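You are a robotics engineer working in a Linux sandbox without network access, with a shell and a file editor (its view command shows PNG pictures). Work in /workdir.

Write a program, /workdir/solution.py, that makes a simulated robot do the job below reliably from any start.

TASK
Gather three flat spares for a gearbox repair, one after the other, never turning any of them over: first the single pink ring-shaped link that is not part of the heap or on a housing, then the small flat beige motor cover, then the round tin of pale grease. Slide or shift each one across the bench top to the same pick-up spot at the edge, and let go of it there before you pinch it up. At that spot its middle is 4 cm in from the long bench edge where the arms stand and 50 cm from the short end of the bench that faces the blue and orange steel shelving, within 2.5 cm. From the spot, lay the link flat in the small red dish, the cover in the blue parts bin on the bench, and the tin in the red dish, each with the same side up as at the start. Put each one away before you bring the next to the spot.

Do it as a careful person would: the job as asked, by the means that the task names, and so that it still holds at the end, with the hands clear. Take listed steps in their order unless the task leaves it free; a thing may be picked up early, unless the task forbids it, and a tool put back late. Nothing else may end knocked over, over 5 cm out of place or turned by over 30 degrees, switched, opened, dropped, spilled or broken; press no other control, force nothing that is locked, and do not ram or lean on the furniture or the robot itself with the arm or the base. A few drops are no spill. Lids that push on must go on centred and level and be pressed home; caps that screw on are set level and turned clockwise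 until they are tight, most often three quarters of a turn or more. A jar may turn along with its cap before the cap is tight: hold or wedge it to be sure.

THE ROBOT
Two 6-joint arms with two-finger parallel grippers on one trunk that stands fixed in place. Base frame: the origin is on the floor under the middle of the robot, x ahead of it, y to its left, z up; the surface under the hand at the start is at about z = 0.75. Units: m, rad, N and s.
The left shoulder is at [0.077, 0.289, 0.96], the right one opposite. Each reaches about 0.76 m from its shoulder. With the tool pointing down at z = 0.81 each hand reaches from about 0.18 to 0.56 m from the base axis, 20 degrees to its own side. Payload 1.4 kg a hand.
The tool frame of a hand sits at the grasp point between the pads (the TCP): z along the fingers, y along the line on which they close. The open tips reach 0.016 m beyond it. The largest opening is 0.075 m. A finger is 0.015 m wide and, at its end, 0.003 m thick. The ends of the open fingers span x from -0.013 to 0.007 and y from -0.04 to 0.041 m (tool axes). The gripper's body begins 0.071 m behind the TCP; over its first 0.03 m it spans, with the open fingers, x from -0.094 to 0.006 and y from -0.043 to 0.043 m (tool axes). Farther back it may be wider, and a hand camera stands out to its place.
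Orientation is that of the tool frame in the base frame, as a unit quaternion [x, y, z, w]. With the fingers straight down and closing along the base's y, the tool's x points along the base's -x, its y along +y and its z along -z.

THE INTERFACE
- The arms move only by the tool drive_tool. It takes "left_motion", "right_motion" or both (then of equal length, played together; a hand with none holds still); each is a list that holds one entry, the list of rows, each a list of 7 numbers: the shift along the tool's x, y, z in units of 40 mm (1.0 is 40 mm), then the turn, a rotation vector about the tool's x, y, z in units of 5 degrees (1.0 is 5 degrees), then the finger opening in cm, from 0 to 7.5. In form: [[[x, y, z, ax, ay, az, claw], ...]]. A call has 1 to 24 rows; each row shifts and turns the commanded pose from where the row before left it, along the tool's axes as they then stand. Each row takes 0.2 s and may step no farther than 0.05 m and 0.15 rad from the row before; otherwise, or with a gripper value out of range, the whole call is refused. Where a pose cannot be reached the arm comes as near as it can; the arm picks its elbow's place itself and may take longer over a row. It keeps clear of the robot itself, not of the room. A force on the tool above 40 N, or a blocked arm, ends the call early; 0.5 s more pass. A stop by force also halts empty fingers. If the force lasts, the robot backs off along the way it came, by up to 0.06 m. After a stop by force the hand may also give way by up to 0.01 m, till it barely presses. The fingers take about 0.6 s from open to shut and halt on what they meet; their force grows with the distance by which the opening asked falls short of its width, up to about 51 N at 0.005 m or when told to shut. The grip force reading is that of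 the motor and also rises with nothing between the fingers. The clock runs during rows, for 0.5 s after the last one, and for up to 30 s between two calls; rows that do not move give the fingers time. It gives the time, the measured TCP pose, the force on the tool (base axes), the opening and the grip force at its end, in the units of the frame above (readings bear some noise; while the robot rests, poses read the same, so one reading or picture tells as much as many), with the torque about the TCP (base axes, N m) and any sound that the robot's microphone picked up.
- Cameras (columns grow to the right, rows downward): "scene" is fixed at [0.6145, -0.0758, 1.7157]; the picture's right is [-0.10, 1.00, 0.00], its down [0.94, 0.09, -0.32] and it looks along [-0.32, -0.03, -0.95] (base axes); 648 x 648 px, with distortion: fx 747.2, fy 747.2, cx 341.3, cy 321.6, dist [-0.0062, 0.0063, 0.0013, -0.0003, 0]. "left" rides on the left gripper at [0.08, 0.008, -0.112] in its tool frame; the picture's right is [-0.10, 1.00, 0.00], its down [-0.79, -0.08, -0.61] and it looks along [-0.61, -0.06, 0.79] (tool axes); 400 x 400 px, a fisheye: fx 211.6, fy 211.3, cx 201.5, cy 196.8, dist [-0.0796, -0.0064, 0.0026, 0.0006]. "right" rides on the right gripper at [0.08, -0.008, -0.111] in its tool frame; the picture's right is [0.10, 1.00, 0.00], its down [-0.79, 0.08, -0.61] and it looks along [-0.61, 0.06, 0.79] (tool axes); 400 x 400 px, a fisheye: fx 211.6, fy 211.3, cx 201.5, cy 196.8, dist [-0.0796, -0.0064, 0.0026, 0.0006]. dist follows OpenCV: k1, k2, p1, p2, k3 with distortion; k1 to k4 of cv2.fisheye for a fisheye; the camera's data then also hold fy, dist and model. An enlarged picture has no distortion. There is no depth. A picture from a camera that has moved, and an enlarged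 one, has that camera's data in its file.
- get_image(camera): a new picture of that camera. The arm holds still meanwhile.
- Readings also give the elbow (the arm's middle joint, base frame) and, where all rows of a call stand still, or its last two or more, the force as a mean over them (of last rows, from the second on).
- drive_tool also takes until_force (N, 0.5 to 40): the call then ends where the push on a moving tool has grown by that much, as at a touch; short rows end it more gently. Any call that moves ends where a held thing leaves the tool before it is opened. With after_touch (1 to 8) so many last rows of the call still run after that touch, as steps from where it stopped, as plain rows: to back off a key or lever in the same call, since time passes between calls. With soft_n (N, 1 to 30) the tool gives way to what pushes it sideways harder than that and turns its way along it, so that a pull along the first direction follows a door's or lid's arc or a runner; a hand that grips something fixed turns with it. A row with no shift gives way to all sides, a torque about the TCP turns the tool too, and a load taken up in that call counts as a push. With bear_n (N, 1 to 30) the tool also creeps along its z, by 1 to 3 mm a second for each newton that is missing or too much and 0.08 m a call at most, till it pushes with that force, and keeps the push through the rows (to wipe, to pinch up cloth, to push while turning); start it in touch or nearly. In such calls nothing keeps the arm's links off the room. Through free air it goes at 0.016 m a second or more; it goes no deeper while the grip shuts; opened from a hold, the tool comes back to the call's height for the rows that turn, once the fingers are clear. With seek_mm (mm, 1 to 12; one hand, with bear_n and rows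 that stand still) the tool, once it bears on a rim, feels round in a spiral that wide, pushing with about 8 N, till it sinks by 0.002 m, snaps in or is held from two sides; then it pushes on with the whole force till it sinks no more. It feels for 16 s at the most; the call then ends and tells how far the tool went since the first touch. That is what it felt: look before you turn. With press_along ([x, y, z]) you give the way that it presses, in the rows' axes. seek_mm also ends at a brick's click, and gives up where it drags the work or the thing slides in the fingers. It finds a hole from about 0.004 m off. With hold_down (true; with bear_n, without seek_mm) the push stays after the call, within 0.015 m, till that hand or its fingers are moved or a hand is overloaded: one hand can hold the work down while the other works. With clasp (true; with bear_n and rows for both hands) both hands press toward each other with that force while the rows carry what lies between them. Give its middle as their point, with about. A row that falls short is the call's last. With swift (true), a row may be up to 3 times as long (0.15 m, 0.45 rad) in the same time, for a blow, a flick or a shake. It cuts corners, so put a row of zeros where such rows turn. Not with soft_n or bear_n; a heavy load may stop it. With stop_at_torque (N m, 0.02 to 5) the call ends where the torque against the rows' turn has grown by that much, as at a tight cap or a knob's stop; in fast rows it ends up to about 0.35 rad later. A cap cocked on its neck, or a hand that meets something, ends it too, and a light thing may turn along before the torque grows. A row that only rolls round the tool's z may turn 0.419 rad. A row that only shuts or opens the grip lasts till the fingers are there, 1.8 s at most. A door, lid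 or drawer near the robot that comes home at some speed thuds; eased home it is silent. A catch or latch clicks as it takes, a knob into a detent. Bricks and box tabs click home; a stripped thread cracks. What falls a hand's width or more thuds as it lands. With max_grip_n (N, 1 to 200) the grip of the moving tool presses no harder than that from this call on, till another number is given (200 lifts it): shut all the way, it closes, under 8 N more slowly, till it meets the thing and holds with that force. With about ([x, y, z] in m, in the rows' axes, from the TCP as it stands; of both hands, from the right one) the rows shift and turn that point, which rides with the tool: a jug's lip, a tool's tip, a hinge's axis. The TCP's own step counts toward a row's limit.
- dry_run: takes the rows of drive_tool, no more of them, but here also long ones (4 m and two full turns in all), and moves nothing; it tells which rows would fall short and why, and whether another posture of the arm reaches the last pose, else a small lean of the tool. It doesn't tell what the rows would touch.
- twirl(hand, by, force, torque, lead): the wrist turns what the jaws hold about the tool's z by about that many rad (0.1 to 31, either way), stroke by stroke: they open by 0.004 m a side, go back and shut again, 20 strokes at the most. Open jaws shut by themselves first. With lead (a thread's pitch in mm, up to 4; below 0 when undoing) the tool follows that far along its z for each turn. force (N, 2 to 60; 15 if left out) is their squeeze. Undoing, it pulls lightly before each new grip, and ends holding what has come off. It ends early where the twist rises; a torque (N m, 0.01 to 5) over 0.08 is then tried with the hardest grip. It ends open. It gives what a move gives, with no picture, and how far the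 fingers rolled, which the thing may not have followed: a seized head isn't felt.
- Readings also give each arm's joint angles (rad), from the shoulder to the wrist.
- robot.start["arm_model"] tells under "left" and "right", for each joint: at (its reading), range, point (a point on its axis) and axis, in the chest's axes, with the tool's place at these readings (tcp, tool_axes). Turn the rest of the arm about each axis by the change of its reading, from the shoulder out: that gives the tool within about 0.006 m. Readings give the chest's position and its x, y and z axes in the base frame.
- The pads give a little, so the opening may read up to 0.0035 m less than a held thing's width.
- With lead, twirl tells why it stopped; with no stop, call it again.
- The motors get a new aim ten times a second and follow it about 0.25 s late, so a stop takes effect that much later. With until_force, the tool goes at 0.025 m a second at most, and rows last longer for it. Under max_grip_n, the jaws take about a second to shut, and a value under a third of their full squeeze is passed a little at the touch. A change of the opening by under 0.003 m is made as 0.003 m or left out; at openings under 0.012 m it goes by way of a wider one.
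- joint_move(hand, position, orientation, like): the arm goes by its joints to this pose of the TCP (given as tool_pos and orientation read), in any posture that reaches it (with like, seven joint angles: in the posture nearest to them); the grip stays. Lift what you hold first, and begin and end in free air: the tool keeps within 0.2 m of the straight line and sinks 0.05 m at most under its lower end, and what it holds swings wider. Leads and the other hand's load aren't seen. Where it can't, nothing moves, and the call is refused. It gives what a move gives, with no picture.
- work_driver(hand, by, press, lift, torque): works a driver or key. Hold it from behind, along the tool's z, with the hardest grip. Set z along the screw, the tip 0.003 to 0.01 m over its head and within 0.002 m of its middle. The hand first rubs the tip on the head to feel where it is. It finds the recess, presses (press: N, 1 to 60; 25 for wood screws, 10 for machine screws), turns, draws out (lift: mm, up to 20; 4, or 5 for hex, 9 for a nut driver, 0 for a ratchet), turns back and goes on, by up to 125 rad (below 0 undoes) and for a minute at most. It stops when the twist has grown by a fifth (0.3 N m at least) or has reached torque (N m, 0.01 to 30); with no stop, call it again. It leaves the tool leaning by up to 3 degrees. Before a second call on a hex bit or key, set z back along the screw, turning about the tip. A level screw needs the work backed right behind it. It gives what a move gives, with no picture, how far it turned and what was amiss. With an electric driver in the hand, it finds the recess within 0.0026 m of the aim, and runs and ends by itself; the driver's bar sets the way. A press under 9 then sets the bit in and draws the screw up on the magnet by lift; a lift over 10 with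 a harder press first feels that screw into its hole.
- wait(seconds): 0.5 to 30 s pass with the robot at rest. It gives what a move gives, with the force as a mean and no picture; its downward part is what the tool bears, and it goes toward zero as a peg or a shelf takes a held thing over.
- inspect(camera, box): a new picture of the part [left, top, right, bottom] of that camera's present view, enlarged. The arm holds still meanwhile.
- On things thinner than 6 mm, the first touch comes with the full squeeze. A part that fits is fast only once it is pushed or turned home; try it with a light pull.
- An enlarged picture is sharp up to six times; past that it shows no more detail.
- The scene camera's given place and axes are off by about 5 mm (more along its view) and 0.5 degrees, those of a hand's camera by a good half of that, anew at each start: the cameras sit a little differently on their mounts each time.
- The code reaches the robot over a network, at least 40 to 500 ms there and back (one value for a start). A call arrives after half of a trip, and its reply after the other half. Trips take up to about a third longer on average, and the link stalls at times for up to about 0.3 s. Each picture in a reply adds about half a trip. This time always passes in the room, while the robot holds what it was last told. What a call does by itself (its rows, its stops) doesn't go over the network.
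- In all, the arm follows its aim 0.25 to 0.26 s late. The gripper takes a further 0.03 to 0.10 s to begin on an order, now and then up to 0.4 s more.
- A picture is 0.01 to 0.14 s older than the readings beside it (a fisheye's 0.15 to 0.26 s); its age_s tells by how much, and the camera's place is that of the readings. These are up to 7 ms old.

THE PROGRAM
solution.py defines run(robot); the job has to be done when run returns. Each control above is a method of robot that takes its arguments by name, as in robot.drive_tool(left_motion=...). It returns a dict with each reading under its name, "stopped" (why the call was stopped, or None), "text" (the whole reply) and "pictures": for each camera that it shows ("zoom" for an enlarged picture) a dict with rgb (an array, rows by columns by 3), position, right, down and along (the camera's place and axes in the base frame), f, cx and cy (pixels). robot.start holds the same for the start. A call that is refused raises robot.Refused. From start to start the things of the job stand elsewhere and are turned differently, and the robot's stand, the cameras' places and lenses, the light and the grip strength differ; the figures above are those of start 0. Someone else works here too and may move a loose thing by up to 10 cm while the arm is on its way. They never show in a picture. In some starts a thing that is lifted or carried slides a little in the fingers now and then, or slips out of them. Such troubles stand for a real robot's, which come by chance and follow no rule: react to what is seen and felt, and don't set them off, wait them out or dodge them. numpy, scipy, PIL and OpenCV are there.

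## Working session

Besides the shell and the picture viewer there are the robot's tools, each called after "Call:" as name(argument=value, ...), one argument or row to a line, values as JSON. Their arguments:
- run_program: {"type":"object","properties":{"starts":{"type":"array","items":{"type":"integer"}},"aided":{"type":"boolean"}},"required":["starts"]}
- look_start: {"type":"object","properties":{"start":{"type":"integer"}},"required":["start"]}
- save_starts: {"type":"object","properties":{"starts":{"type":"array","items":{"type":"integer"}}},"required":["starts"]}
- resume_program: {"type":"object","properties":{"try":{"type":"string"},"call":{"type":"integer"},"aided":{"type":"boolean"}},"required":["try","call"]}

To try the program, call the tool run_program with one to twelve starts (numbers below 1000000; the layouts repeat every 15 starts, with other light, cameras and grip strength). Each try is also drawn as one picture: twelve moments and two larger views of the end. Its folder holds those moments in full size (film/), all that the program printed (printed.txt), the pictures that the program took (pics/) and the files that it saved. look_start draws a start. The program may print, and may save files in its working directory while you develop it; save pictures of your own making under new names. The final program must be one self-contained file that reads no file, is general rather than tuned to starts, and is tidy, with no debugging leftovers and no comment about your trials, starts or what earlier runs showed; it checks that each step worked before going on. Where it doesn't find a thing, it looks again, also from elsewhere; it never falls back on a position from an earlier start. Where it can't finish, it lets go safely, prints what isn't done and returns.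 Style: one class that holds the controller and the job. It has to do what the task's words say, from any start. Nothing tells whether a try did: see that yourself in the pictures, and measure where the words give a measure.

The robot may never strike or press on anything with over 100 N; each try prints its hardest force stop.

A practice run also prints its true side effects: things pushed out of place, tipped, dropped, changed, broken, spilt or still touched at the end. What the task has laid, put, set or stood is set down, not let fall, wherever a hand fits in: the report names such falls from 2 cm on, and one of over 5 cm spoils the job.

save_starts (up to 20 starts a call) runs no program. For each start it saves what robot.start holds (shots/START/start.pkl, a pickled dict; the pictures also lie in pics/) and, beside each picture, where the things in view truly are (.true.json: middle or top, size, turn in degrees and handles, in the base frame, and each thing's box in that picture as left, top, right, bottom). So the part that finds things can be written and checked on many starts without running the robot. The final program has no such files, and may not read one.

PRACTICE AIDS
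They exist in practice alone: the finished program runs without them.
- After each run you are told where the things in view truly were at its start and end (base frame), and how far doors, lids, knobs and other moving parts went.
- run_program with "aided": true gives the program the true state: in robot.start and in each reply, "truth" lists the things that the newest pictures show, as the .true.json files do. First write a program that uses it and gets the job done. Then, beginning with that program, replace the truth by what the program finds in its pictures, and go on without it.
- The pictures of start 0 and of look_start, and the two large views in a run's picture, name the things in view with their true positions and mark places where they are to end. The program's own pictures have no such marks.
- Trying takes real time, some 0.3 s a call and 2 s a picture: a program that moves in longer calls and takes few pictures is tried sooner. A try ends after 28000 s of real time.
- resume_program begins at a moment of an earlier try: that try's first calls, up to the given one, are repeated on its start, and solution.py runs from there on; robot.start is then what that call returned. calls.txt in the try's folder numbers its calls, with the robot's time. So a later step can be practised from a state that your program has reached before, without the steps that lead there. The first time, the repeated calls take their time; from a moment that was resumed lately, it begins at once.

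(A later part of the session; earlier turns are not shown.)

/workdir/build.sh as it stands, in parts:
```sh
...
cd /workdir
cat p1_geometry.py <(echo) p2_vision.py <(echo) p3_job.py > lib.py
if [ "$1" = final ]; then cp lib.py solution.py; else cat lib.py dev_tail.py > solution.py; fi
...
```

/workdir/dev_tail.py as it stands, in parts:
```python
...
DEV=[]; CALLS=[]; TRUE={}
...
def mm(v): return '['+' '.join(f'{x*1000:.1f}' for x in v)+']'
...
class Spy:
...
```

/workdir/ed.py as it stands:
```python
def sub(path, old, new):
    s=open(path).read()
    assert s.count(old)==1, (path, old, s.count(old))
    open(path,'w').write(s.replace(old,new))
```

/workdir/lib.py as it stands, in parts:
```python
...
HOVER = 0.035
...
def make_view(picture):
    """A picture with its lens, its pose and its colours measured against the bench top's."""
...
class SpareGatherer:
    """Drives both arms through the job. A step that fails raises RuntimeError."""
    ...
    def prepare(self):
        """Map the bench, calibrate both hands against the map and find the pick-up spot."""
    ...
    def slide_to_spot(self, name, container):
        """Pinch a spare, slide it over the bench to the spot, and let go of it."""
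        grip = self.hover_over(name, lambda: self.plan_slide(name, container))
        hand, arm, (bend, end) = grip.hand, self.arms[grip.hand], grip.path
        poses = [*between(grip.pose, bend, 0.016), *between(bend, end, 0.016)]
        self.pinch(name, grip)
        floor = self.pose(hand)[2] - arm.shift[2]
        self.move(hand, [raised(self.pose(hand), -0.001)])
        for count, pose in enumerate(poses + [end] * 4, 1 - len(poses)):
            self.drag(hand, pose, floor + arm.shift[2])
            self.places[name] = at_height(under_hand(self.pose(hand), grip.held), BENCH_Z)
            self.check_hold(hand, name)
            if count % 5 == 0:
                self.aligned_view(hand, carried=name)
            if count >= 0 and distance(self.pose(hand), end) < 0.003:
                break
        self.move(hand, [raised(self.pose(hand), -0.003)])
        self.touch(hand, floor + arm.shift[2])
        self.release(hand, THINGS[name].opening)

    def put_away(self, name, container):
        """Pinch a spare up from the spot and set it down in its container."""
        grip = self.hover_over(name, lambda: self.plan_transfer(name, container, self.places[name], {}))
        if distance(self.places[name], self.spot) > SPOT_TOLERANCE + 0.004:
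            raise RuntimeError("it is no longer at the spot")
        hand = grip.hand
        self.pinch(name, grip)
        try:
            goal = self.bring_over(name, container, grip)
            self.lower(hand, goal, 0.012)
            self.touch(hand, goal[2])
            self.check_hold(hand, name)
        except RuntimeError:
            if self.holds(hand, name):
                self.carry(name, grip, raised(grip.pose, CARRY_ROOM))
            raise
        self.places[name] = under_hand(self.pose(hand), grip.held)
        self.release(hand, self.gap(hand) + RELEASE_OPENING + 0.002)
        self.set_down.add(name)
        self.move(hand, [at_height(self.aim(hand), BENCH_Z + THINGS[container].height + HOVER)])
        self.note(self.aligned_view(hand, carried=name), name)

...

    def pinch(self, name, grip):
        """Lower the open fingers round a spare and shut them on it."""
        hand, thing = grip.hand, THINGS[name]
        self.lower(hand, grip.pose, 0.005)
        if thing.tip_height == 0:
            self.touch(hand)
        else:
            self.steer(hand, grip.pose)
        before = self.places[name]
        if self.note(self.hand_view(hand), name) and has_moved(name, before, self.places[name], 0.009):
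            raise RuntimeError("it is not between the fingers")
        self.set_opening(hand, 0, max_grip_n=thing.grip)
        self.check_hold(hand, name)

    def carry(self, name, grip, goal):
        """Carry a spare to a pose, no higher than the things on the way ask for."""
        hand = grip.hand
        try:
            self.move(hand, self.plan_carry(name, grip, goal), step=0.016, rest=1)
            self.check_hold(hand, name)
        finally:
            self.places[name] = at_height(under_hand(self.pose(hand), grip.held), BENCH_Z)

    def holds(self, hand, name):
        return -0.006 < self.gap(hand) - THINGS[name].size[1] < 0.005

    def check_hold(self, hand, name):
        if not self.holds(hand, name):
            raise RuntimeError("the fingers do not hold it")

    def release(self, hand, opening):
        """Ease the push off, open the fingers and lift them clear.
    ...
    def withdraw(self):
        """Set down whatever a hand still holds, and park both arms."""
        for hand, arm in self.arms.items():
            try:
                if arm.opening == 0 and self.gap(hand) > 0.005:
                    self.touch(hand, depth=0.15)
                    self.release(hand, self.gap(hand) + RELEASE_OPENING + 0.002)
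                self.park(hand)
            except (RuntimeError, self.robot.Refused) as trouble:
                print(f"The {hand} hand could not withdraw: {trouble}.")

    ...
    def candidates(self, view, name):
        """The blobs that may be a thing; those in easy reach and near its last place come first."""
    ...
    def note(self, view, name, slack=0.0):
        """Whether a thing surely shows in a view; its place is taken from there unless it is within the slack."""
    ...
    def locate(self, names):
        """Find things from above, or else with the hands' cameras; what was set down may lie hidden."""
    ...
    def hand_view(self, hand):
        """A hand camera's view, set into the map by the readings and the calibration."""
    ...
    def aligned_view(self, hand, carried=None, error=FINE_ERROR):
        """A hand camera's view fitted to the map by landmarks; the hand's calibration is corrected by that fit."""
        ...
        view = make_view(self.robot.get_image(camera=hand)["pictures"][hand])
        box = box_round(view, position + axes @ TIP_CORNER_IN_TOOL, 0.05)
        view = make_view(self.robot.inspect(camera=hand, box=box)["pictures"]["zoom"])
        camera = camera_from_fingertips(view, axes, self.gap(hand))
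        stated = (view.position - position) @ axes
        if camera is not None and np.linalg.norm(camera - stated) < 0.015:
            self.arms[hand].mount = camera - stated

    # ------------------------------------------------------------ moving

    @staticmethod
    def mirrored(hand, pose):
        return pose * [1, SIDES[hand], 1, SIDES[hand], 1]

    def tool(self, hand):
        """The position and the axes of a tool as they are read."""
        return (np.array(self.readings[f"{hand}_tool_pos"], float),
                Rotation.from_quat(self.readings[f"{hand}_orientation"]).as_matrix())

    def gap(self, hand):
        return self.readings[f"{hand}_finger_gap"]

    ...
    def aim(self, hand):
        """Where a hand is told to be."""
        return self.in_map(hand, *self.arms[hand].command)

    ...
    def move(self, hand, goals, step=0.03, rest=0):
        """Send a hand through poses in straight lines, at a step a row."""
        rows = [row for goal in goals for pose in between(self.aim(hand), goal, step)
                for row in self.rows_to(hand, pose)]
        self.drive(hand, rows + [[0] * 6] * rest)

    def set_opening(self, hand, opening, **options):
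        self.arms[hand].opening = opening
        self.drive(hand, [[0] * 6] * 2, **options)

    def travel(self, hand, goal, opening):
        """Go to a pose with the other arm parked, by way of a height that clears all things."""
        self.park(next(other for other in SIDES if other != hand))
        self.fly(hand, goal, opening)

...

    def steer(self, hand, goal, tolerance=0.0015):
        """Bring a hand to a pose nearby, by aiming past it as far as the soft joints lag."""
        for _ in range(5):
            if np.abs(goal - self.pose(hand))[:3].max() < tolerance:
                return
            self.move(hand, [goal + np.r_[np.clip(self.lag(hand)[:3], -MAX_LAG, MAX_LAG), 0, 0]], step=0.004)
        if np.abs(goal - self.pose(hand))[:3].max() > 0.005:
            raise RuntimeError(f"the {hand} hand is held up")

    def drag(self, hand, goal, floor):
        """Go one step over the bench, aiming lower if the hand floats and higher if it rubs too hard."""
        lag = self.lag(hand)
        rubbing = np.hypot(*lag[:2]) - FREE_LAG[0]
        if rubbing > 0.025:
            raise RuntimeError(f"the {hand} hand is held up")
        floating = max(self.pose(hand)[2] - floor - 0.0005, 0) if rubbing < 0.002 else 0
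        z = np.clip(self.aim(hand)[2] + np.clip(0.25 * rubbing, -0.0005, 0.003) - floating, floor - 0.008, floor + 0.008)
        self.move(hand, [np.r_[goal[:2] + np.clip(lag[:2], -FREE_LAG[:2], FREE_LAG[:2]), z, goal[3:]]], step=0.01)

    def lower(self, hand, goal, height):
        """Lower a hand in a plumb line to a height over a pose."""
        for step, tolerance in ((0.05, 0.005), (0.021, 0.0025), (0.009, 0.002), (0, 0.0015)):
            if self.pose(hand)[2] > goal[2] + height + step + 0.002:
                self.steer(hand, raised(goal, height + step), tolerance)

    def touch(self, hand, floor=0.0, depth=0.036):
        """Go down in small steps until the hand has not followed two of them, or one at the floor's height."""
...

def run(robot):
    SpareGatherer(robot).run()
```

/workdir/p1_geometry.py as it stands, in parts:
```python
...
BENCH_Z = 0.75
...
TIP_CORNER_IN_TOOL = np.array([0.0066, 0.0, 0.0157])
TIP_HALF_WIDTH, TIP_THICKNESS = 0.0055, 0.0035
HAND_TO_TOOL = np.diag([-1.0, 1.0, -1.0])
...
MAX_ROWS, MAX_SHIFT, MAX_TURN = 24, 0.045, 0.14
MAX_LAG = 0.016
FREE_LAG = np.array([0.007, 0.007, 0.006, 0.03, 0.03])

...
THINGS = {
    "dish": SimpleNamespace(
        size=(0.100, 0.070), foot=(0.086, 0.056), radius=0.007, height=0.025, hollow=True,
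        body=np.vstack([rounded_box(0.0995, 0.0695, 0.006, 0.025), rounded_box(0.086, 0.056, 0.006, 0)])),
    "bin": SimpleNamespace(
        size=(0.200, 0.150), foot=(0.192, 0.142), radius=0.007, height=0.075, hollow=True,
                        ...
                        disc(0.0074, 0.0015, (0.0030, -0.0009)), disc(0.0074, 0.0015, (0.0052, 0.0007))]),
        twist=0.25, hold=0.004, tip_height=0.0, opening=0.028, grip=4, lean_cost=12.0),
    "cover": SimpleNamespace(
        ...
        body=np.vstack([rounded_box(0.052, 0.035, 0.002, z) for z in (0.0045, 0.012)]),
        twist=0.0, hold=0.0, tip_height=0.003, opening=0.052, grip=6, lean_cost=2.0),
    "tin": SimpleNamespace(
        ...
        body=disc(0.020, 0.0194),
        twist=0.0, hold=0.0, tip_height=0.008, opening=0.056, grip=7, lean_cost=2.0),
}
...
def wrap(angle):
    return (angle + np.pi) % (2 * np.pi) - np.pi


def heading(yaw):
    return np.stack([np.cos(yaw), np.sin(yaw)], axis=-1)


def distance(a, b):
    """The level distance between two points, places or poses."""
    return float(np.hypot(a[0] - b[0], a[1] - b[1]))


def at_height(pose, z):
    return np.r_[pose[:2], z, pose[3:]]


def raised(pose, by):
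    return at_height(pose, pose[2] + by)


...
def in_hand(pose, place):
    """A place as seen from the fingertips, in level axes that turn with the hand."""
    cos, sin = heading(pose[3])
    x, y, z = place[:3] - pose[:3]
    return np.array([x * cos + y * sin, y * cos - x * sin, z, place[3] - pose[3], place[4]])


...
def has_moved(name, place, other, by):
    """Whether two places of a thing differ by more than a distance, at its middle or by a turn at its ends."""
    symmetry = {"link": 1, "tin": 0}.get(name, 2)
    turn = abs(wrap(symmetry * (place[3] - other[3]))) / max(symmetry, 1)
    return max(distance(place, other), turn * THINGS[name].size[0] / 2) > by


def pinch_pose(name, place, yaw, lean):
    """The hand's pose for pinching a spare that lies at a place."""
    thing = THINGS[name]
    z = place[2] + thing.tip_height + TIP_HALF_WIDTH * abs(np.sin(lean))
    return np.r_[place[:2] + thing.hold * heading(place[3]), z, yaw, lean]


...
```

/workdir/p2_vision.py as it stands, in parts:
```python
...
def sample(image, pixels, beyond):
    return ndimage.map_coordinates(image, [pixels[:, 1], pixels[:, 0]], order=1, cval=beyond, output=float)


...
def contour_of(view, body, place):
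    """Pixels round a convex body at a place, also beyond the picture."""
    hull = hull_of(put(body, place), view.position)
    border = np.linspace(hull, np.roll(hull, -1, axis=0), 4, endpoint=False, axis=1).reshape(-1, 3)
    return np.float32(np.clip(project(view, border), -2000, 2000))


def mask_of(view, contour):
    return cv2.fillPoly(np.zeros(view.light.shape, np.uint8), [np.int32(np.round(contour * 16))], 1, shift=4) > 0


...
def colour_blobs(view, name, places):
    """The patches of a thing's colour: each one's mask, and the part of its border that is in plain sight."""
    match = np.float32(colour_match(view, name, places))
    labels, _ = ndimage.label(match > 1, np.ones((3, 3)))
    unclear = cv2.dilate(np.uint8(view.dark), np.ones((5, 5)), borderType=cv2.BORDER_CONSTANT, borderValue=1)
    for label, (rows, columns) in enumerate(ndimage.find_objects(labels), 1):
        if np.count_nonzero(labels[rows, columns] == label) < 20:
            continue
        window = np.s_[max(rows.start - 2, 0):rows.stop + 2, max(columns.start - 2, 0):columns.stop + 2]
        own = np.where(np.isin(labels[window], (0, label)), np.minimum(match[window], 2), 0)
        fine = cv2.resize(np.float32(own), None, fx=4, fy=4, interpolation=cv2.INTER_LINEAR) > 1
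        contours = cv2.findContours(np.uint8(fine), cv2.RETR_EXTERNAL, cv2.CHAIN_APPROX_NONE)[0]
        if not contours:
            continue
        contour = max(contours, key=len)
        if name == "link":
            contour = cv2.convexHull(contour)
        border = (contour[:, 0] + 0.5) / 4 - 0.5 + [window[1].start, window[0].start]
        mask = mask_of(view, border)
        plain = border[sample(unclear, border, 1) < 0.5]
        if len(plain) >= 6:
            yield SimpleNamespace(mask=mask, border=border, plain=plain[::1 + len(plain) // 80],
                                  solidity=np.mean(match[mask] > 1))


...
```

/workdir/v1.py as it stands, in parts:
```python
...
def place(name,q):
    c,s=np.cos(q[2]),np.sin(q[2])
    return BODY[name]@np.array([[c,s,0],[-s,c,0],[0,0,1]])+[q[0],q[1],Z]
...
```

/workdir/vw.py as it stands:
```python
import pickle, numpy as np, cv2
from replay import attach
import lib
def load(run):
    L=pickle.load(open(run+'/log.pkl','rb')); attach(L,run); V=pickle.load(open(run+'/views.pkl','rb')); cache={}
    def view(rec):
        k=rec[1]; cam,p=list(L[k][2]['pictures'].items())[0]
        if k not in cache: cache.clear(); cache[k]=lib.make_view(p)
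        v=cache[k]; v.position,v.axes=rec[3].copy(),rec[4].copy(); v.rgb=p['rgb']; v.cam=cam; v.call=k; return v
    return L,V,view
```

View /workdir/view/a.png

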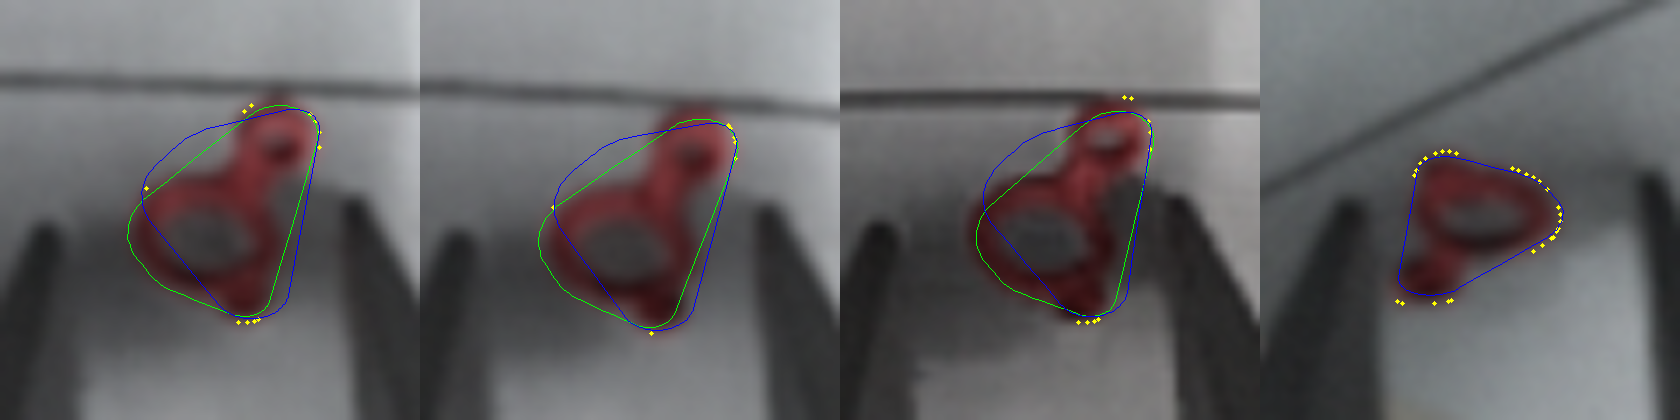

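```bash
cd /workdir && cat > t_dark.py <<'EOF'
from lib import *
from vw import load
ims=[]
def show(v):
    im=v.rgb[...,::-1].copy(); g=v.tint<0.22
    for lo,hi,c in((0.24,0.3,(255,0,0)),(0.3,0.36,(0,200,0)),(0.36,0.42,(0,220,255))): im[g&(v.light>lo)&(v.light<=hi)]=c
    return cv2.resize(im,(450,450),interpolation=cv2.INTER_NEAREST)
for run,call in (('015_start8',70),('015_start13',111),('015_start10',73),('015_start2',80)):
    L,V,view=load('runs/'+run); rec=[r for r in V if r[1]==call][0]; ims.append(show(view(rec)))
for run,call in (('015_start8',61),('015_start13',104),('015_start10',85),('015_start2',79)):
    L,V,view=load('runs/'+run); ims.append(show(make_view(L[call][2]['pictures']['scene']).__class__(**vars(make_view(L[call][2]['pictures']['scene'])),rgb=L[call][2]['pictures']['scene']['rgb'])))
cv2.imwrite('view/a.png',np.vstack([np.hstack(ims[:4]),np.hstack(ims[4:])]))
EOF
python t_dark.py
```

```text
(no output)
```

View /workdir/view/a.png

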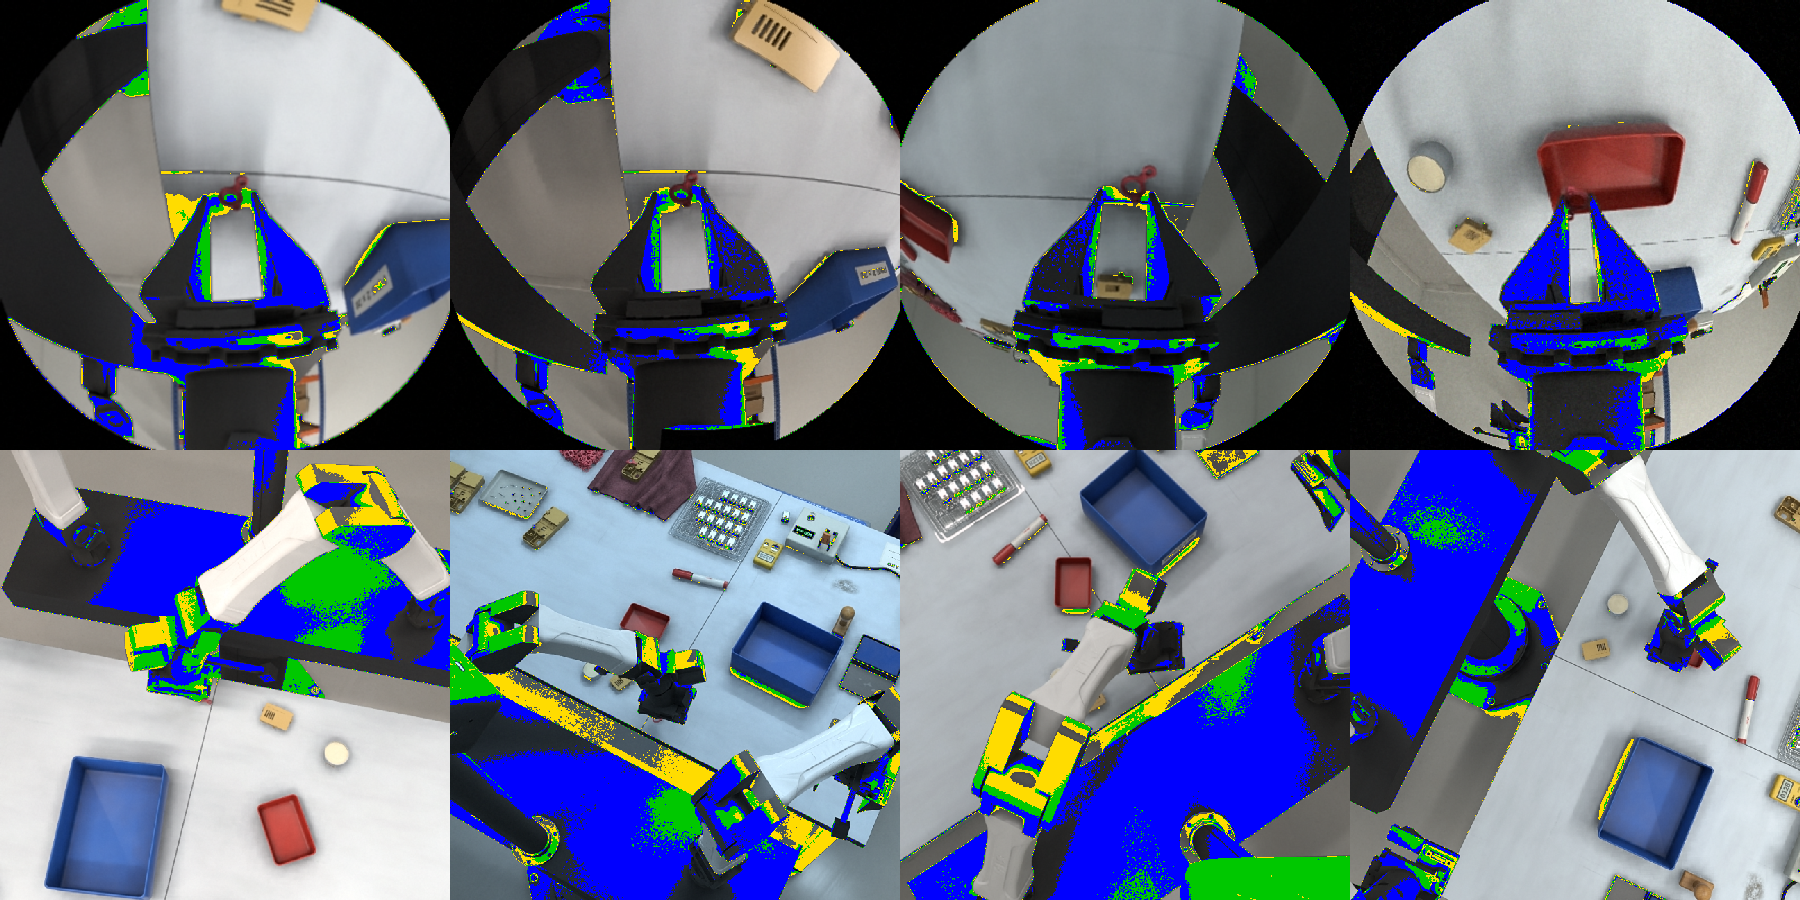

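```bash
cd /workdir && python - <<'EOF'
from ed import sub
sub('p2_vision.py','''        plain = border[sample(unclear, border, 1) < 0.5]
''','''        plain = border if name == "link" else border[sample(unclear, border, 1) < 0.5]
''')
sub('p1_geometry.py','''    """The hand's pose for pinching a spare that lies at a place."""
    thing = THINGS[name]
    z = place[2] + thing.tip_height + TIP_HALF_WIDTH * abs(np.sin(lean))
    return np.r_[place[:2] + thing.hold * heading(place[3]), z, yaw, lean]
''','''    """The hand's pose for pinching a spare at a place; leaning tips meet a thin one only near their low corner."""
    thing = THINGS[name]
    corner = 0.8 * TIP_HALF_WIDTH * np.tanh(lean / 0.35) if thing.tip_height == 0 else 0
    z = place[2] + thing.tip_height + TIP_HALF_WIDTH * abs(np.sin(lean))
    return np.r_[place[:2] + thing.hold * heading(place[3]) + corner * heading(yaw), z, yaw, lean]
''')
sub('p1_geometry.py','''MAX_LAG = 0.016
''','''MAX_LAG, TOUCH_LAG = 0.016, 0.010
''')
sub('p1_geometry.py','''TIP_HALF_WIDTH, TIP_THICKNESS''','''SIGHT_IN_TOOL = np.array([-0.52, 0.0, 0.85])
TIP_HALF_WIDTH, TIP_THICKNESS''')
s=open('p3_job.py').read()
a=s.index('    def steer(self'); b=s.index('    def drag(self')
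s=s[:a]+s[b:]
a=s.index('    def lower(self'); b=s.index('\n\ndef run(robot)')
s=s[:a]+'''    def lower(self, hand, goal, feel=False):
        """Lower a hand to a pose within a narrowing funnel; with feel, go on until it meets something.

        The aim is corrected step by step, as the soft joints lag. Gives the height over the pose at the end.
        """
        stalled = False
        for _ in range(40):
            pose, lag = self.pose(hand), self.lag(hand)
            height = pose[2] - goal[2]
            if (stalled and lag[2] < -TOUCH_LAG) or (height < 0.002 and not feel):
                return height
            if height < -0.015:
                break
            centred = distance(pose, goal) < 0.003 + 0.12 * height or height < 0.004
            down = np.clip(height / 3, 0.003, 0.012) if centred else 0.001
            aside = np.clip(lag[:2] + 0.6 * (goal - pose)[:2], -MAX_LAG, MAX_LAG)
            self.move(hand, [np.r_[pose[:2] + aside, pose[2] + lag[2] - down, goal[3:]]], step=0.004)
            stalled = centred and pose[2] - self.pose(hand)[2] < 0.4 * down or lag[2] < -MAX_LAG
        raise RuntimeError(f"the {hand} hand does not meet the surface")

    def land(self, hand, goal, feel=True):
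        """Lower a hand onto a pose, check that nothing holds it up, and ease the push off."""
        if self.lower(hand, goal, feel) > 0.009:
            raise RuntimeError(f"the {hand} hand is held up")
        if self.lag(hand)[2] < -TOUCH_LAG:
            self.move(hand, [at_height(self.aim(hand), self.pose(hand)[2] - 0.003)])
'''+s[b:]
a=s.index('    def pinch(self'); b=s.index('    def carry(self')
s=s[:a]+'''    def pinch(self, name, grip):
        """Lower the open fingers round a spare, check by the hand's camera where it lies, and shut them on it."""
        hand, thing = grip.hand, THINGS[name]
        for leeway in (1, 1, 1.3, 1.6):
            self.land(hand, grip.pose, feel=thing.tip_height == 0)
            if thing.tip_height == 0:
                self.calibrate_by_touch(hand, grip.pose[2])
            before = self.places[name]
            if not self.note(self.hand_view(hand), name) or has_moved(name, before, self.places[name], 0.009):
                raise RuntimeError("it is not between the fingers")
            grip.pose = pinch_pose(name, self.places[name], *grip.pose[3:])
            if np.all(np.abs(in_hand(self.pose(hand), grip.pose)[:2]) < leeway * np.array(thing.leeway)):
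                self.set_opening(hand, 0, max_grip_n=thing.grip)
                self.check_hold(hand, name)
                return
            self.move(hand, [raised(self.pose(hand), 0.022)], step=0.01)
        raise RuntimeError("the fingers do not come down round it")

'''+s[b:]
open('p3_job.py','w').write(s)
sub('p3_job.py','''        self.move(hand, [raised(self.pose(hand), -0.003)])
        self.touch(hand, floor + arm.shift[2])
        self.release''','''        self.lower(hand, at_height(end, floor + arm.shift[2]), feel=True)
        self.release''')
sub('p3_job.py','''            self.lower(hand, goal, 0.012)
            self.touch(hand, goal[2])
''','''            self.land(hand, goal)
''')
sub('p3_job.py','''                    self.touch(hand, depth=0.15)
''','''                    self.lower(hand, at_height(self.pose(hand), BENCH_Z), feel=True)
''')
sub('p3_job.py','''    # ------------------------------------------------------------ moving
''','''    def calibrate_by_touch(self, hand, z):
        """With the fingertips on the bench at a known height, correct their distance from the hand's camera."""
        arm = self.arms[hand]
        sight = arm.turn @ self.tool(hand)[1] @ SIGHT_IN_TOOL
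        further = (z - self.pose(hand)[2]) / sight[2]
        arm.shift, arm.mount = arm.shift + further * sight, arm.mount - further * SIGHT_IN_TOOL

    # ------------------------------------------------------------ moving
''')
sub('p1_geometry.py','opening=0.028, grip=4,','opening=0.028, leeway=(0.002, 0.004), grip=5,')
sub('p1_geometry.py','opening=0.052, grip=6,','opening=0.052, leeway=(0.006, 0.006), grip=6,')
sub('p1_geometry.py','opening=0.056, grip=7,','opening=0.056, leeway=(0.004, 0.005), grip=7,')
EOF
./build.sh dev
cat > t_note.py <<'EOF'
"""t_note.py RUN... : rerun note() on logged views; list misses and outliers against the truth"""
import sys
from lib import *
from vw import load
n_ok=0; errs={}
for run in sys.argv[1:]:
    L,V,view=load(run); j=SpareGatherer(SimpleNamespace(start=L[0][2])); recs=[r for r in V if r[0]=='note']
    full=[r for r in V if r[0]=='fit'][0]; off=np.median([full[5][n][:2]-full[6][n][:2] for n in full[5] if n in full[6]],axis=0)
    for r in recs:
        v=view(r); n=r[2]; j.places=dict(r[5]); T=r[6].get(n)
        if T is None or T[2]<.7: continue
        tp=np.r_[T[:2]+off,.75+.004*(T[2]-{'link':.752,'cover':.756,'tin':.76}.get(n,9)>.003),np.radians(T[3]+{'link':16,'bin':90}.get(n,0)),1]
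        c=contour_of(v,THINGS[n].body,tp); vis=np.count_nonzero(mask_of(v,c)&~v.dark)/max(cv2.contourArea(c),1)
        cands=j.candidates(v,n); ok=j.note(v,n)
        desc=' '.join(f'{b.overlap:.2f}/{b.share:.2f}' for b in cands)
        if ok:
            p=j.places[n]; e=distance(p,tp)*1000; errs.setdefault((n,v.cam if v.cam=='zoom' else 'hand'),[]).append(e)
            if e>7 or has_moved(n,np.r_[tp[:3],p[3:]],tp,.006) or p[4]<0: print(run[5:],r[1],v.cam,n,f'OUTLIER {e:.0f}mm dyaw {np.degrees(wrap(p[3]-tp[3])):.0f} side {p[4]} vis {vis:.2f}',desc)
        elif vis>.8: print(run[5:],r[1],v.cam,n,f'MISS vis {vis:.2f} area {cv2.contourArea(c):.0f}',desc)
for k,e in sorted(errs.items()): print(k,len(e),np.percentile(e,[50,90,100]).round(1))
EOF
(python t_note.py runs/015_start{8,9,10,11} > /tmp/a.txt 2>&1 & python t_note.py runs/015_start{12,13,14,2} > /tmp/b.txt 2>&1; wait; cat /tmp/a.txt /tmp/b.txt)
```

```text
1298 solution.py
015_start8 298 right link MISS vis 1.12 area 255 
015_start9 208 right cover MISS vis 1.05 area 1467 
('bin', 'hand') 1 [0.8 0.8 0.8]
('bin', 'zoom') 3 [1.2 2.1 2.3]
('cover', 'hand') 28 [1.1 2.8 3.1]
('cover', 'zoom') 8 [0.9 1.8 1.8]
('dish', 'hand') 4 [0.8 0.9 1. ]
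('dish', 'zoom') 7 [0.2 0.7 1.1]
('link', 'hand') 37 [2.4 3.1 3.7]
('link', 'zoom') 14 [2.3 3.  3.2]
('tin', 'hand') 21 [1.1 2.7 3.1]
('tin', 'zoom') 6 [1.  1.3 1.3]
015_start13 211 right cover MISS vis 1.03 area 1562 0.61/1.02
015_start14 159 zoom bin MISS vis 0.95 area 119601 0.56/0.93
015_start14 176 right cover MISS vis 1.05 area 1624 0.47/1.05
015_start2 165 right cover MISS vis 1.05 area 1463 
('bin', 'hand') 3 [1.9 2.3 2.4]
('bin', 'zoom') 4 [2.1 2.5 2.5]
('cover', 'hand') 26 [0.5 3.1 3.6]
('cover', 'zoom') 9 [0.5 1.5 2. ]
('dish', 'hand') 4 [0.8 1.5 1.6]
('dish', 'zoom') 4 [0.9 1.2 1.2]
('link', 'hand') 38 [3.1 3.8 4.7]
('link', 'zoom') 9 [2.5 3.3 3.5]
('tin', 'hand') 33 [1.3 2.2 3.1]
('tin', 'zoom') 12 [1.  1.6 1.6]
```

```bash
cd /workdir && cat > exp_pinch.py <<'EOF'

def run(robot):
    spy=Spy(robot); j=SpareGatherer(spy); spy.job=j; out=[]
    try:
        j.prepare(); h='right'; lost=True
        for off in (0,3,-3,5.5,-5.5):
          for lean in (0,12,22,28,-10,-20):
            try:
                if lost: j.withdraw(); j.locate({'link'})
                lost=True; p=j.places['link']
                yaw=min((wrap(p[3]+p[4]*.25+t) for t in(0,np.pi)),key=lambda y:abs(wrap(y-1.0)))
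                pp_=lambda: pinch_pose('link',j.places['link'],yaw,np.radians(lean))+np.r_[off/1000*heading(yaw),0,0,0]
                j.travel(h,raised(pp_(),HOVER),.028)
                assert j.note(j.aligned_view(h),'link')
                g=pp_(); j.land(h,g); dz=j.pose(h)[2]-g[2]; j.calibrate_by_touch(h,g[2]); j.note(j.hand_view(h),'link')
                ring=j.places['link'].copy(); ring[:2]+=.004*heading(ring[3]); e=in_hand(j.pose(h),ring)
                t0=TRUE['link'].copy(); j.set_opening(h,0,max_grip_n=5); t1=TRUE['link'].copy(); g1=j.gap(h)
                d=in_hand(np.r_[t0[:3],yaw],np.r_[t1[:3],0,1])
                s=f'lean {lean} off {off} dz {dz*1000:.1f} ring at {mm(e[:2])} gap {g1*1000:.1f} moved {mm(d[:2])} {t1[3]-t0[3]:.0f} t{t1[4]:.0f}'
                if j.holds(h,'link'):
                    g=j.pose(h); j.move(h,[raised(g,.022)],step=.016,rest=3); s+=f' | up gap {j.gap(h)*1000:.1f} z {TRUE["link"][2]*1000:.0f} t{TRUE["link"][4]:.0f}'
                    j.land(h,g); lost=not j.holds(h,'link')
                j.release(h,.028); out.append(s)
            except (RuntimeError,AssertionError) as e:
                out.append(f'lean {lean} off {off} !! {e}')
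                if 'cannot be seen' in str(e): return
    except Exception: out.append(traceback.format_exc())
    finally:
        open('dev.txt','w').write('\n'.join(DEV)+'\n'); open('out.txt','w').write('\n'.join(out)+'\n')
EOF
cat lib.py dev_tail.py exp_pinch.py > solution.py
```

```text
(no output)
```

Call:
run_program(
  starts=[14,29],
  aided=true,
)

```text
start 14: the program ran to its end; ended at 1155 s after 900 calls; force stops 0; side effects: none; picture: runs/016_start14/film.png
truly, at the start (base frame, m): crank link middle [0.386, -0.169, 0.752], turned 74.0 degrees; bare bench strip top [0.345, 0.3, 0.75], turned 90.0 degrees; reject dish top [0.433, 0.063, 0.754], turned -98.0 degrees; motor cover middle [0.305, 0.011, 0.756], turned 8.0 degrees; grease tin middle [0.323, 0.121, 0.76], turned 136.0 degrees; reject dish middle [0.433, 0.063, 0.762], turned -98.0 degrees; pin bin middle [0.606, -0.186, 0.787], turned -177.0 degrees; marker pen middle [0.61, 0.03, 0.759], turned 102.0 degrees; rubber stamp middle [0.65, -0.32, 0.789], turned -180.0 degrees; ink pad middle [0.575, -0.425, 0.758], turned 90.0 degrees
truly, at the end (base frame, m): crank link middle [0.457, -0.335, 0.752], turned -69.0 degrees; bare bench strip top [0.345, 0.3, 0.75], turned 90.0 degrees; reject dish top [0.433, 0.063, 0.754], turned -98.0 degrees; motor cover middle [0.305, 0.011, 0.756], turned 8.0 degrees; pin bin top [0.606, -0.186, 0.754], turned -177.0 degrees; grease tin middle [0.323, 0.121, 0.76], turned 136.0 degrees; ink pad middle [0.575, -0.425, 0.758], turned 90.0 degrees; rubber stamp middle [0.65, -0.32, 0.789], turned -180.0 degrees; pin bin middle [0.606, -0.186, 0.787], turned -177.0 degrees; motor tester plug middle [0.75, -0.5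, 0.802], turned 90.0 degrees; contact arm middle [0.806, -0.2, 0.826], turned to 100.0 degrees (shut -4.0, open 100.0); piece counter middle [0.75, -0.085, 0.759], turned 90.0 degrees; motor tester cord middle [0.823, -0.398, 0.765]; count key middle [0.768, -0.094, 0.768], slid to -0.0 (shut 0.0, open 0.002); marker pen middle [0.61, 0.03, 0.759], turned 102.0 degrees; bare housing middle [0.561, 0.446, 0.761], turned 81.0 degrees
truly, parts that move: count key slides from 0 (shut) to 2 (open) mm: -0 at the start, -0 to -0 on the way, -0 at the end; zero key slides from 0 (shut) to 2 (open) mm: -0 at the start, -0 to -0 on the way, -0 at the end; contact arm turns from -4 (shut) to 100 (open) degrees: 100 at the start, 100 to 100 on the way, 100 at the end

start 29: the program ran to its end; ended at 902 s after 803 calls; force stops 0; side effects: none; picture: runs/016_start29/film.png
truly, at the start (base frame, m): crank link middle [0.386, -0.169, 0.752], turned 74.0 degrees; bare bench strip top [0.345, 0.3, 0.75], turned 90.0 degrees; reject dish top [0.433, 0.063, 0.754], turned -98.0 degrees; motor cover middle [0.305, 0.011, 0.756], turned 8.0 degrees; pin bin top [0.606, -0.186, 0.754], turned -177.0 degrees; grease tin middle [0.323, 0.121, 0.76], turned 136.0 degrees; reject dish middle [0.433, 0.063, 0.762], turned -98.0 degrees; pin bin middle [0.606, -0.186, 0.787], turned -177.0 degrees; marker pen middle [0.61, 0.03, 0.759], turned 102.0 degrees; rubber stamp middle [0.65, -0.32, 0.789], turned -180.0 degrees
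truly, at the end (base frame, m): crank link middle [0.373, -0.173, 0.752], turned 116.0 degrees; bare bench strip top [0.345, 0.3, 0.75], turned 90.0 degrees; reject dish top [0.433, 0.063, 0.754], turned -98.0 degrees; motor cover middle [0.305, 0.011, 0.756], turned 8.0 degrees; pin bin top [0.606, -0.186, 0.754], turned -177.0 degrees; grease tin middle [0.323, 0.121, 0.76], turned 136.0 degrees; reject dish middle [0.433, 0.063, 0.762], turned -98.0 degrees; pin bin middle [0.606, -0.186, 0.787], turned -177.0 degrees; marker pen middle [0.61, 0.03, 0.759], turned 102.0 degrees; rubber stamp middle [0.65, -0.32, 0.789], turned -180.0 degrees; ink pad middle [0.575, -0.425, 0.758], turned 90.0 degrees; piece counter middle [0.75, -0.085, 0.759], turned 90.0 degrees; toy motor middle [0.727, 0.007, 0.772], turned 92.0 degrees; bare housing middle [0.561, 0.446, 0.761], turned 81.0 degrees; toy motor middle [0.726, 0.032, 0.772], turned 93.0 degrees; count key middle [0.768, -0.094, 0.768], slid to -0.0 (shut 0.0, open 0.002)
truly, parts that move: count key slides from 0 (shut) to 2 (open) mm: -0 at the start, -0 to -0 on the way, -0 at the end; zero key slides from 0 (shut) to 2 (open) mm: -0 at the start, -0 to -0 on the way, -0 at the end
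```

```bash
cd /workdir; cat runs/016_start14/out.txt; echo; cat runs/016_start29/out.txt
```

```text
lean 0 off 0 dz 1.5 ring at [-0.8 -0.5] gap 14.4 moved [0.4 -2.2] 1 t0 | up gap 14.4 z 769 t1
lean 12 off 0 dz -0.1 ring at [-2.1 3.1] gap 14.4 moved [0.7 -5.3] 1 t0 | up gap 14.4 z 769 t2
lean 22 off 0 dz 0.6 ring at [-3.8 -0.2] gap 14.0 moved [3.1 0.3] -5 t1 | up gap 14.0 z 769 t2
lean 28 off 0 dz 0.7 ring at [-2.9 0.9] gap 0.0 moved [3.5 -2.2] 19 t0
lean -10 off 0 dz -1.2 ring at [1.9 0.2] gap 14.4 moved [-0.5 -0.9] 1 t0 | up gap 14.4 z 769 t1
lean -20 off 0 dz 0.1 ring at [2.9 0.5] gap 14.4 moved [-0.2 -2.2] 0 t0 | up gap 14.4 z 769 t2
lean 0 off 3 dz 1.7 ring at [-1.8 2.4] gap 14.4 moved [-0.8 -3.1] 1 t0 | up gap 14.4 z 769 t2
lean 12 off 3 dz 2.7 ring at [-5.8 3.5] gap 0.0 moved [-91.8 86.2] -177 t0
lean 22 off 3 dz -2.1 ring at [-6.4 -3.7] gap 0.0 moved [0.2 3.6] -5 t0
lean 28 off 3 dz -1.0 ring at [-6.0 -1.3] gap 14.0 moved [0.7 3.1] -3 t0 | up gap 14.0 z 777 t2
lean -10 off 3 dz -0.3 ring at [-2.0 -0.7] gap 14.4 moved [2.4 2.1] 12 t1 | up gap 14.4 z 774 t2
lean -20 off 3 dz 4.4 ring at [0.2 -2.5] gap 0.0 moved [-3.9 5.1] 20 t0
lean 0 off -3 dz -4.2 ring at [-65.5 -25.1] gap 0.0 moved [0.0 -0.0] 0 t0
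lean 12 off -3 dz -0.5 ring at [0.2 0.0] gap 14.0 moved [1.7 -1.0] -4 t2 | up gap 14.0 z 774 t2
lean 22 off -3 dz 0.2 ring at [-2.1 2.3] gap 14.0 moved [2.5 -3.7] 5 t2 | up gap 14.0 z 768 t4
lean 28 off -3 dz -5.4 ring at [5.4 -1.2] gap 4.7 moved [2.8 2.3] 11 t2
lean -10 off -3 dz 7.6 ring at [1.1 0.9] gap 14.4 moved [-1.2 -0.8] 1 t0 | up gap 14.4 z 767 t1
lean -20 off -3 dz -1.1 ring at [5.3 0.7] gap 14.4 moved [0.3 -3.1] 1 t0 | up gap 14.4 z 767 t2
lean 0 off 5.5 dz -3.7 ring at [-4.9 0.7] gap 0.0 moved [-26.7 -13.3] 97 t0
lean 12 off 5.5 dz -1.6 ring at [-10.6 -0.6] gap 4.7 moved [-3.7 4.5] -40 t0
lean 22 off 5.5 dz 1.2 ring at [-12.7 -1.2] gap 4.7 moved [-1.3 3.8] -33 t0
lean 28 off 5.5 dz 4.3 ring at [-15.5 -1.6] gap 6.6 moved [-6.0 -3.0] 29 t1
lean -10 off 5.5 !! the right hand does not meet the surface
lean -20 off 5.5 !! the right hand is held up
lean 0 off -5.5 !! the right hand is held up
lean 12 off -5.5 !! the right hand does not meet the surface
lean 22 off -5.5 !! the right hand is held up
lean 28 off -5.5 !! the right hand does not meet the surface
lean -10 off -5.5 !! the right hand does not meet the surface
lean -20 off -5.5 !! the right hand does not meet the surface

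lean 0 off 0 dz 2.1 ring at [-1.6 -0.5] gap 14.3 moved [1.0 -0.2] 1 t0 | up gap 14.3 z 767 t1
lean 12 off 0 dz -0.3 ring at [-1.4 -1.0] gap 14.3 moved [0.3 -3.1] -1 t0 | up gap 14.3 z 769 t1
lean 22 off 0 dz -1.8 ring at [-1.2 2.4] gap 14.3 moved [0.1 -4.1] 3 t0 | up gap 14.3 z 767 t3
lean 28 off 0 dz -3.8 ring at [1.4 1.0] gap 14.3 moved [1.5 -2.4] -2 t1 | up gap 14.3 z 771 t2
lean -10 off 0 !! the right hand is held up
lean -20 off 0 !! the right hand is held up
lean 0 off 3 dz 9.0 ring at [-11.3 0.2] gap 0.0 moved [-14.8 13.6] -142 t0
lean 12 off 3 dz 0.8 ring at [-6.3 -0.3] gap 7.1 moved [-4.3 4.3] 34 t1
lean 22 off 3 dz -5.5 ring at [-0.4 -0.4] gap 13.9 moved [0.0 0.0] 0 t0 | up gap 13.9 z 768 t1
lean 28 off 3 dz -1.3 ring at [-8.7 0.3] gap 0.0 moved [-47.4 1.4] 212 t0
lean -10 off 3 dz 9.0 ring at [-6.6 -0.6] gap 15.2 moved [1.3 0.6] -344 t0 | up gap 15.2 z 766 t1
lean -20 off 3 dz 1.7 ring at [-1.0 1.2] gap 14.3 moved [2.4 -2.0] 345 t3 | up gap 14.3 z 766 t2
lean 0 off -3 dz -1.7 ring at [3.5 -0.4] gap 14.6 moved [0.6 0.8] 2 t0 | up gap 14.6 z 768 t1
lean 12 off -3 dz 0.1 ring at [-0.6 1.1] gap 14.3 moved [-0.4 -0.9] -2 t0 | up gap 14.3 z 769 t0
lean 22 off -3 dz -0.2 ring at [-1.4 -0.1] gap 14.3 moved [0.4 0.9] 5 t2 | up gap 14.3 z 770 t2
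lean 28 off -3 dz -3.0 ring at [1.0 -0.4] gap 4.7 moved [4.8 -4.1] -42 t1
lean -10 off -3 dz 5.9 ring at [1.3 1.3] gap 14.3 moved [0.5 -1.9] 2 t0 | up gap 14.3 z 766 t1
lean -20 off -3 dz 2.1 ring at [5.2 0.5] gap 14.3 moved [-0.5 -2.2] 1 t0 | up gap 14.3 z 766 t1
lean 0 off 5.5 dz -5.2 ring at [-3.2 -0.7] gap 14.6 moved [0.0 0.0] 2 t4 | up gap 14.6 z 767 t3
lean 12 off 5.5 dz -0.6 ring at [-8.2 -0.2] gap 0.0 moved [-13.1 -11.5] -278 t0
lean 22 off 5.5 dz 3.0 ring at [-13.6 -0.1] gap 7.4 moved [-0.8 6.0] 16 t1
lean 28 off 5.5 !! the right hand stopped (stopped in row 3 (right hand): the held thing left the tool; the commanded pose is now the measured one)
lean -10 off 5.5 dz 0.0 ring at [-5.6 -0.9] gap 0.0 moved [-4.1 0.4] 19 t0
lean -20 off 5.5 !! the right hand stopped (stopped in row 3 (right hand): the held thing left the tool; the commanded pose is now the measured one)
lean 0 off -5.5 dz 0.4 ring at [5.2 1.1] gap 14.3 moved [0.2 3.2] 0 t0 | up gap 14.3 z 769 t0
lean 12 off -5.5 dz 2.3 ring at [2.1 0.2] gap 14.3 moved [0.4 0.9] 1 t1 | up gap 14.3 z 772 t0
lean 22 off -5.5 dz -3.4 ring at [7.0 0.5] gap 0.0 moved [4.7 -4.2] -34 t0
lean 28 off -5.5 dz 3.0 ring at [-3.2 0.0] gap 13.9 moved [2.9 0.6] -1 t1 | up gap 13.9 z 770 t0
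lean -10 off -5.5 dz -6.2 ring at [9.6 0.8] gap 0.0 moved [8.6 -10.3] 250 t0
lean -20 off -5.5 dz 4.1 ring at [8.8 -0.2] gap 13.9 moved [-0.8 -0.5] 0 t0 | up gap 13.9 z 769 t1
```

```bash
cd /workdir; grep "align" runs/016_start29/dev.txt | cut -c1-130 | head -36; grep -n "get_image right" runs/016_start29/dev.txt | awk '{print $2}' | head -24 | tr '\n' ' '
```

```text
   align left dish,bin,cover,tin d [11.3 15.5 7.8] shift [11.3 15.5 7.8] turn [ 2.1 -1.5 -1.7]
   align left dish,link,cover,tin d [1.2 -8.7 -4.2] shift [12.5 6.8 3.6] turn [ 1.6 -3.3 -1.7]
   align right dish,bin,link,cover,tin d [12.1 4.5 0.2] shift [12.1 4.5 0.2] turn [ 0.8 -3.9  1.6]
   align right dish,bin,link,cover,tin d [-1.1 7.3 2.2] shift [11.0 11.8 2.3] turn [ 1.8 -2.7  1.2]
   align right bin,link,edge d [1.2 -1.0 -0.1] shift [12.2 10.8 2.2] turn [ 2.4 -2.5  0.7]
   align right bin,link,cover,edge d [-1.7 -1.2 1.0] shift [10.2 10.9 1.0] turn [ 2.4 -3.3  0.8]
   align right dish,bin,link,cover,tin,edge d [-5.4 -0.7 -1.3] shift [4.9 10.0 -0.0] turn [ 2.4 -4.3 -0.4]
   align right dish,link,cover,tin d [-9.6 0.7 -3.9] shift [-4.2 8.4 -2.1] turn [ 3.  -4.6 -3.4]
   align right dish,bin,link d [-11.2 -5.1 13.0] shift [-14.0 -2.9 14.6] turn [ 1.2 -7.9 -3.8]
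   align right dish,bin,edge d [21.2 3.9 -1.3] shift [7.2 1.0 13.3] turn [ 2.  -4.6 -0.1]
   align right bin,link,edge d [7.3 6.1 -4.6] shift [14.5 7.1 8.7] turn [ 2.6 -2.6  0.1]
   align right dish,bin,link,cover,tin,edge d [1.2 -1.4 2.4] shift [14.2 11.1 2.0] turn [ 1.9 -2.8  1.5]
   align right dish,link d [4.5 -2.8 -2.7] shift [18.1 8.8 -1.5] turn [ 2.3 -1.8  2.4]
   align right dish,bin,link d [-12.0 -7.9 -0.7] shift [-1.4 1.7 3.4] turn [ 2.6 -4.1  2.5]
   align right dish,bin,link,cover,tin,edge d [14.3 7.8 0.3] shift [10.7 9.6 4.9] turn [ 2.3 -2.9  1.3]
   align right dish,bin,cover,tin,edge d [-0.9 0.1 -1.9] shift [13.3 11.1 -6.0] turn [ 2.4 -2.8  1.2]
   align right dish,bin,link,cover,tin,edge d [-0.3 2.2 4.7] shift [13.3 13.5 -3.0] turn [ 2.1 -2.8  1.3]
   align right dish,bin,link,cover,tin,edge d [-0.4 -1.3 3.6] shift [12.0 11.6 2.3] turn [ 1.7 -2.9  2. ]
   align right dish,bin,link,cover,tin,edge d [-0.7 0.2 2.1] shift [11.5 11.8 4.3] turn [ 1.2 -3.2  1.6]
   align right dish,bin,link,cover,tin,edge d [-1.2 -0.6 -1.5] shift [10.0 11.0 3.0] turn [ 1.6 -3.8  1.7]
   align right dish,bin,link,cover,edge d [5.7 0.9 -3.0] shift [11.0 9.9 3.0] turn [ 1.9 -3.5  1.3]
   align right dish,bin,cover,tin,edge d [0.5 -1.4 -1.0] shift [13.8 7.9 -3.9] turn [ 2.  -3.5  1.3]
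   align right dish,link,cover d [3.5 2.5 0.7] shift [17.7 10.4 -5.3] turn [ 2.3 -2.9  2. ]
   align right dish,link,cover d [-2.4 2.3 1.6] shift [12.2 13.3 1.4] turn [ 2.  -3.3  2. ]
   align right dish,bin,link,cover,edge d [1.5 -7.3 4.6] shift [13.1 6.2 6.6] turn [ 1.4 -3.4  1.6]
   align right dish,bin,link,cover,tin,edge d [0.2 -1.2 0.1] shift [14.5 8.8 3.7] turn [ 1.4 -3.6  1.5]
   align right bin,link,edge d [-1.6 4.0 -6.8] shift [12.9 13.0 -3.2] turn [ 3.  -1.9  0.8]
   align right dish,link,edge d [-2.0 0.5 -1.1] shift [11.0 13.5 -4.3] turn [ 2.7 -1.1  1.1]
   align right dish,bin,link,edge d [1.7 -2.3 5.7] shift [12.7 11.3 1.2] turn [ 2.1 -2.3  1.4]
   align right dish,bin,link,cover,edge d [4.5 -1.6 3.0] shift [17.1 9.9 3.8] turn [ 1.5 -2.4  2.6]
   align right dish,bin,link,edge d [-7.4 -0.1 -3.2] shift [8.9 11.8 -1.7] turn [ 1.9 -4.1  0.7]
   align right dish,bin,link d [3.6 -1.9 5.6] shift [14.3 5.7 7.4] turn [ 1.  -3.3  1.7]
   align right bin,link,edge d [-7.8 -6.6 -14.6] shift [7.6 4.0 -10.2] turn [ 2.  -3.8  1.7]
   align right dish,bin,link,cover,edge d [5.8 7.0 3.5] shift [12.8 8.5 -0.4] turn [ 1.9 -3.7  1.3]
17 19 21 26 36 55 66 84 96 114 127 144 157 170 179 190 207 219 232 250 264 274 284 303 
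```

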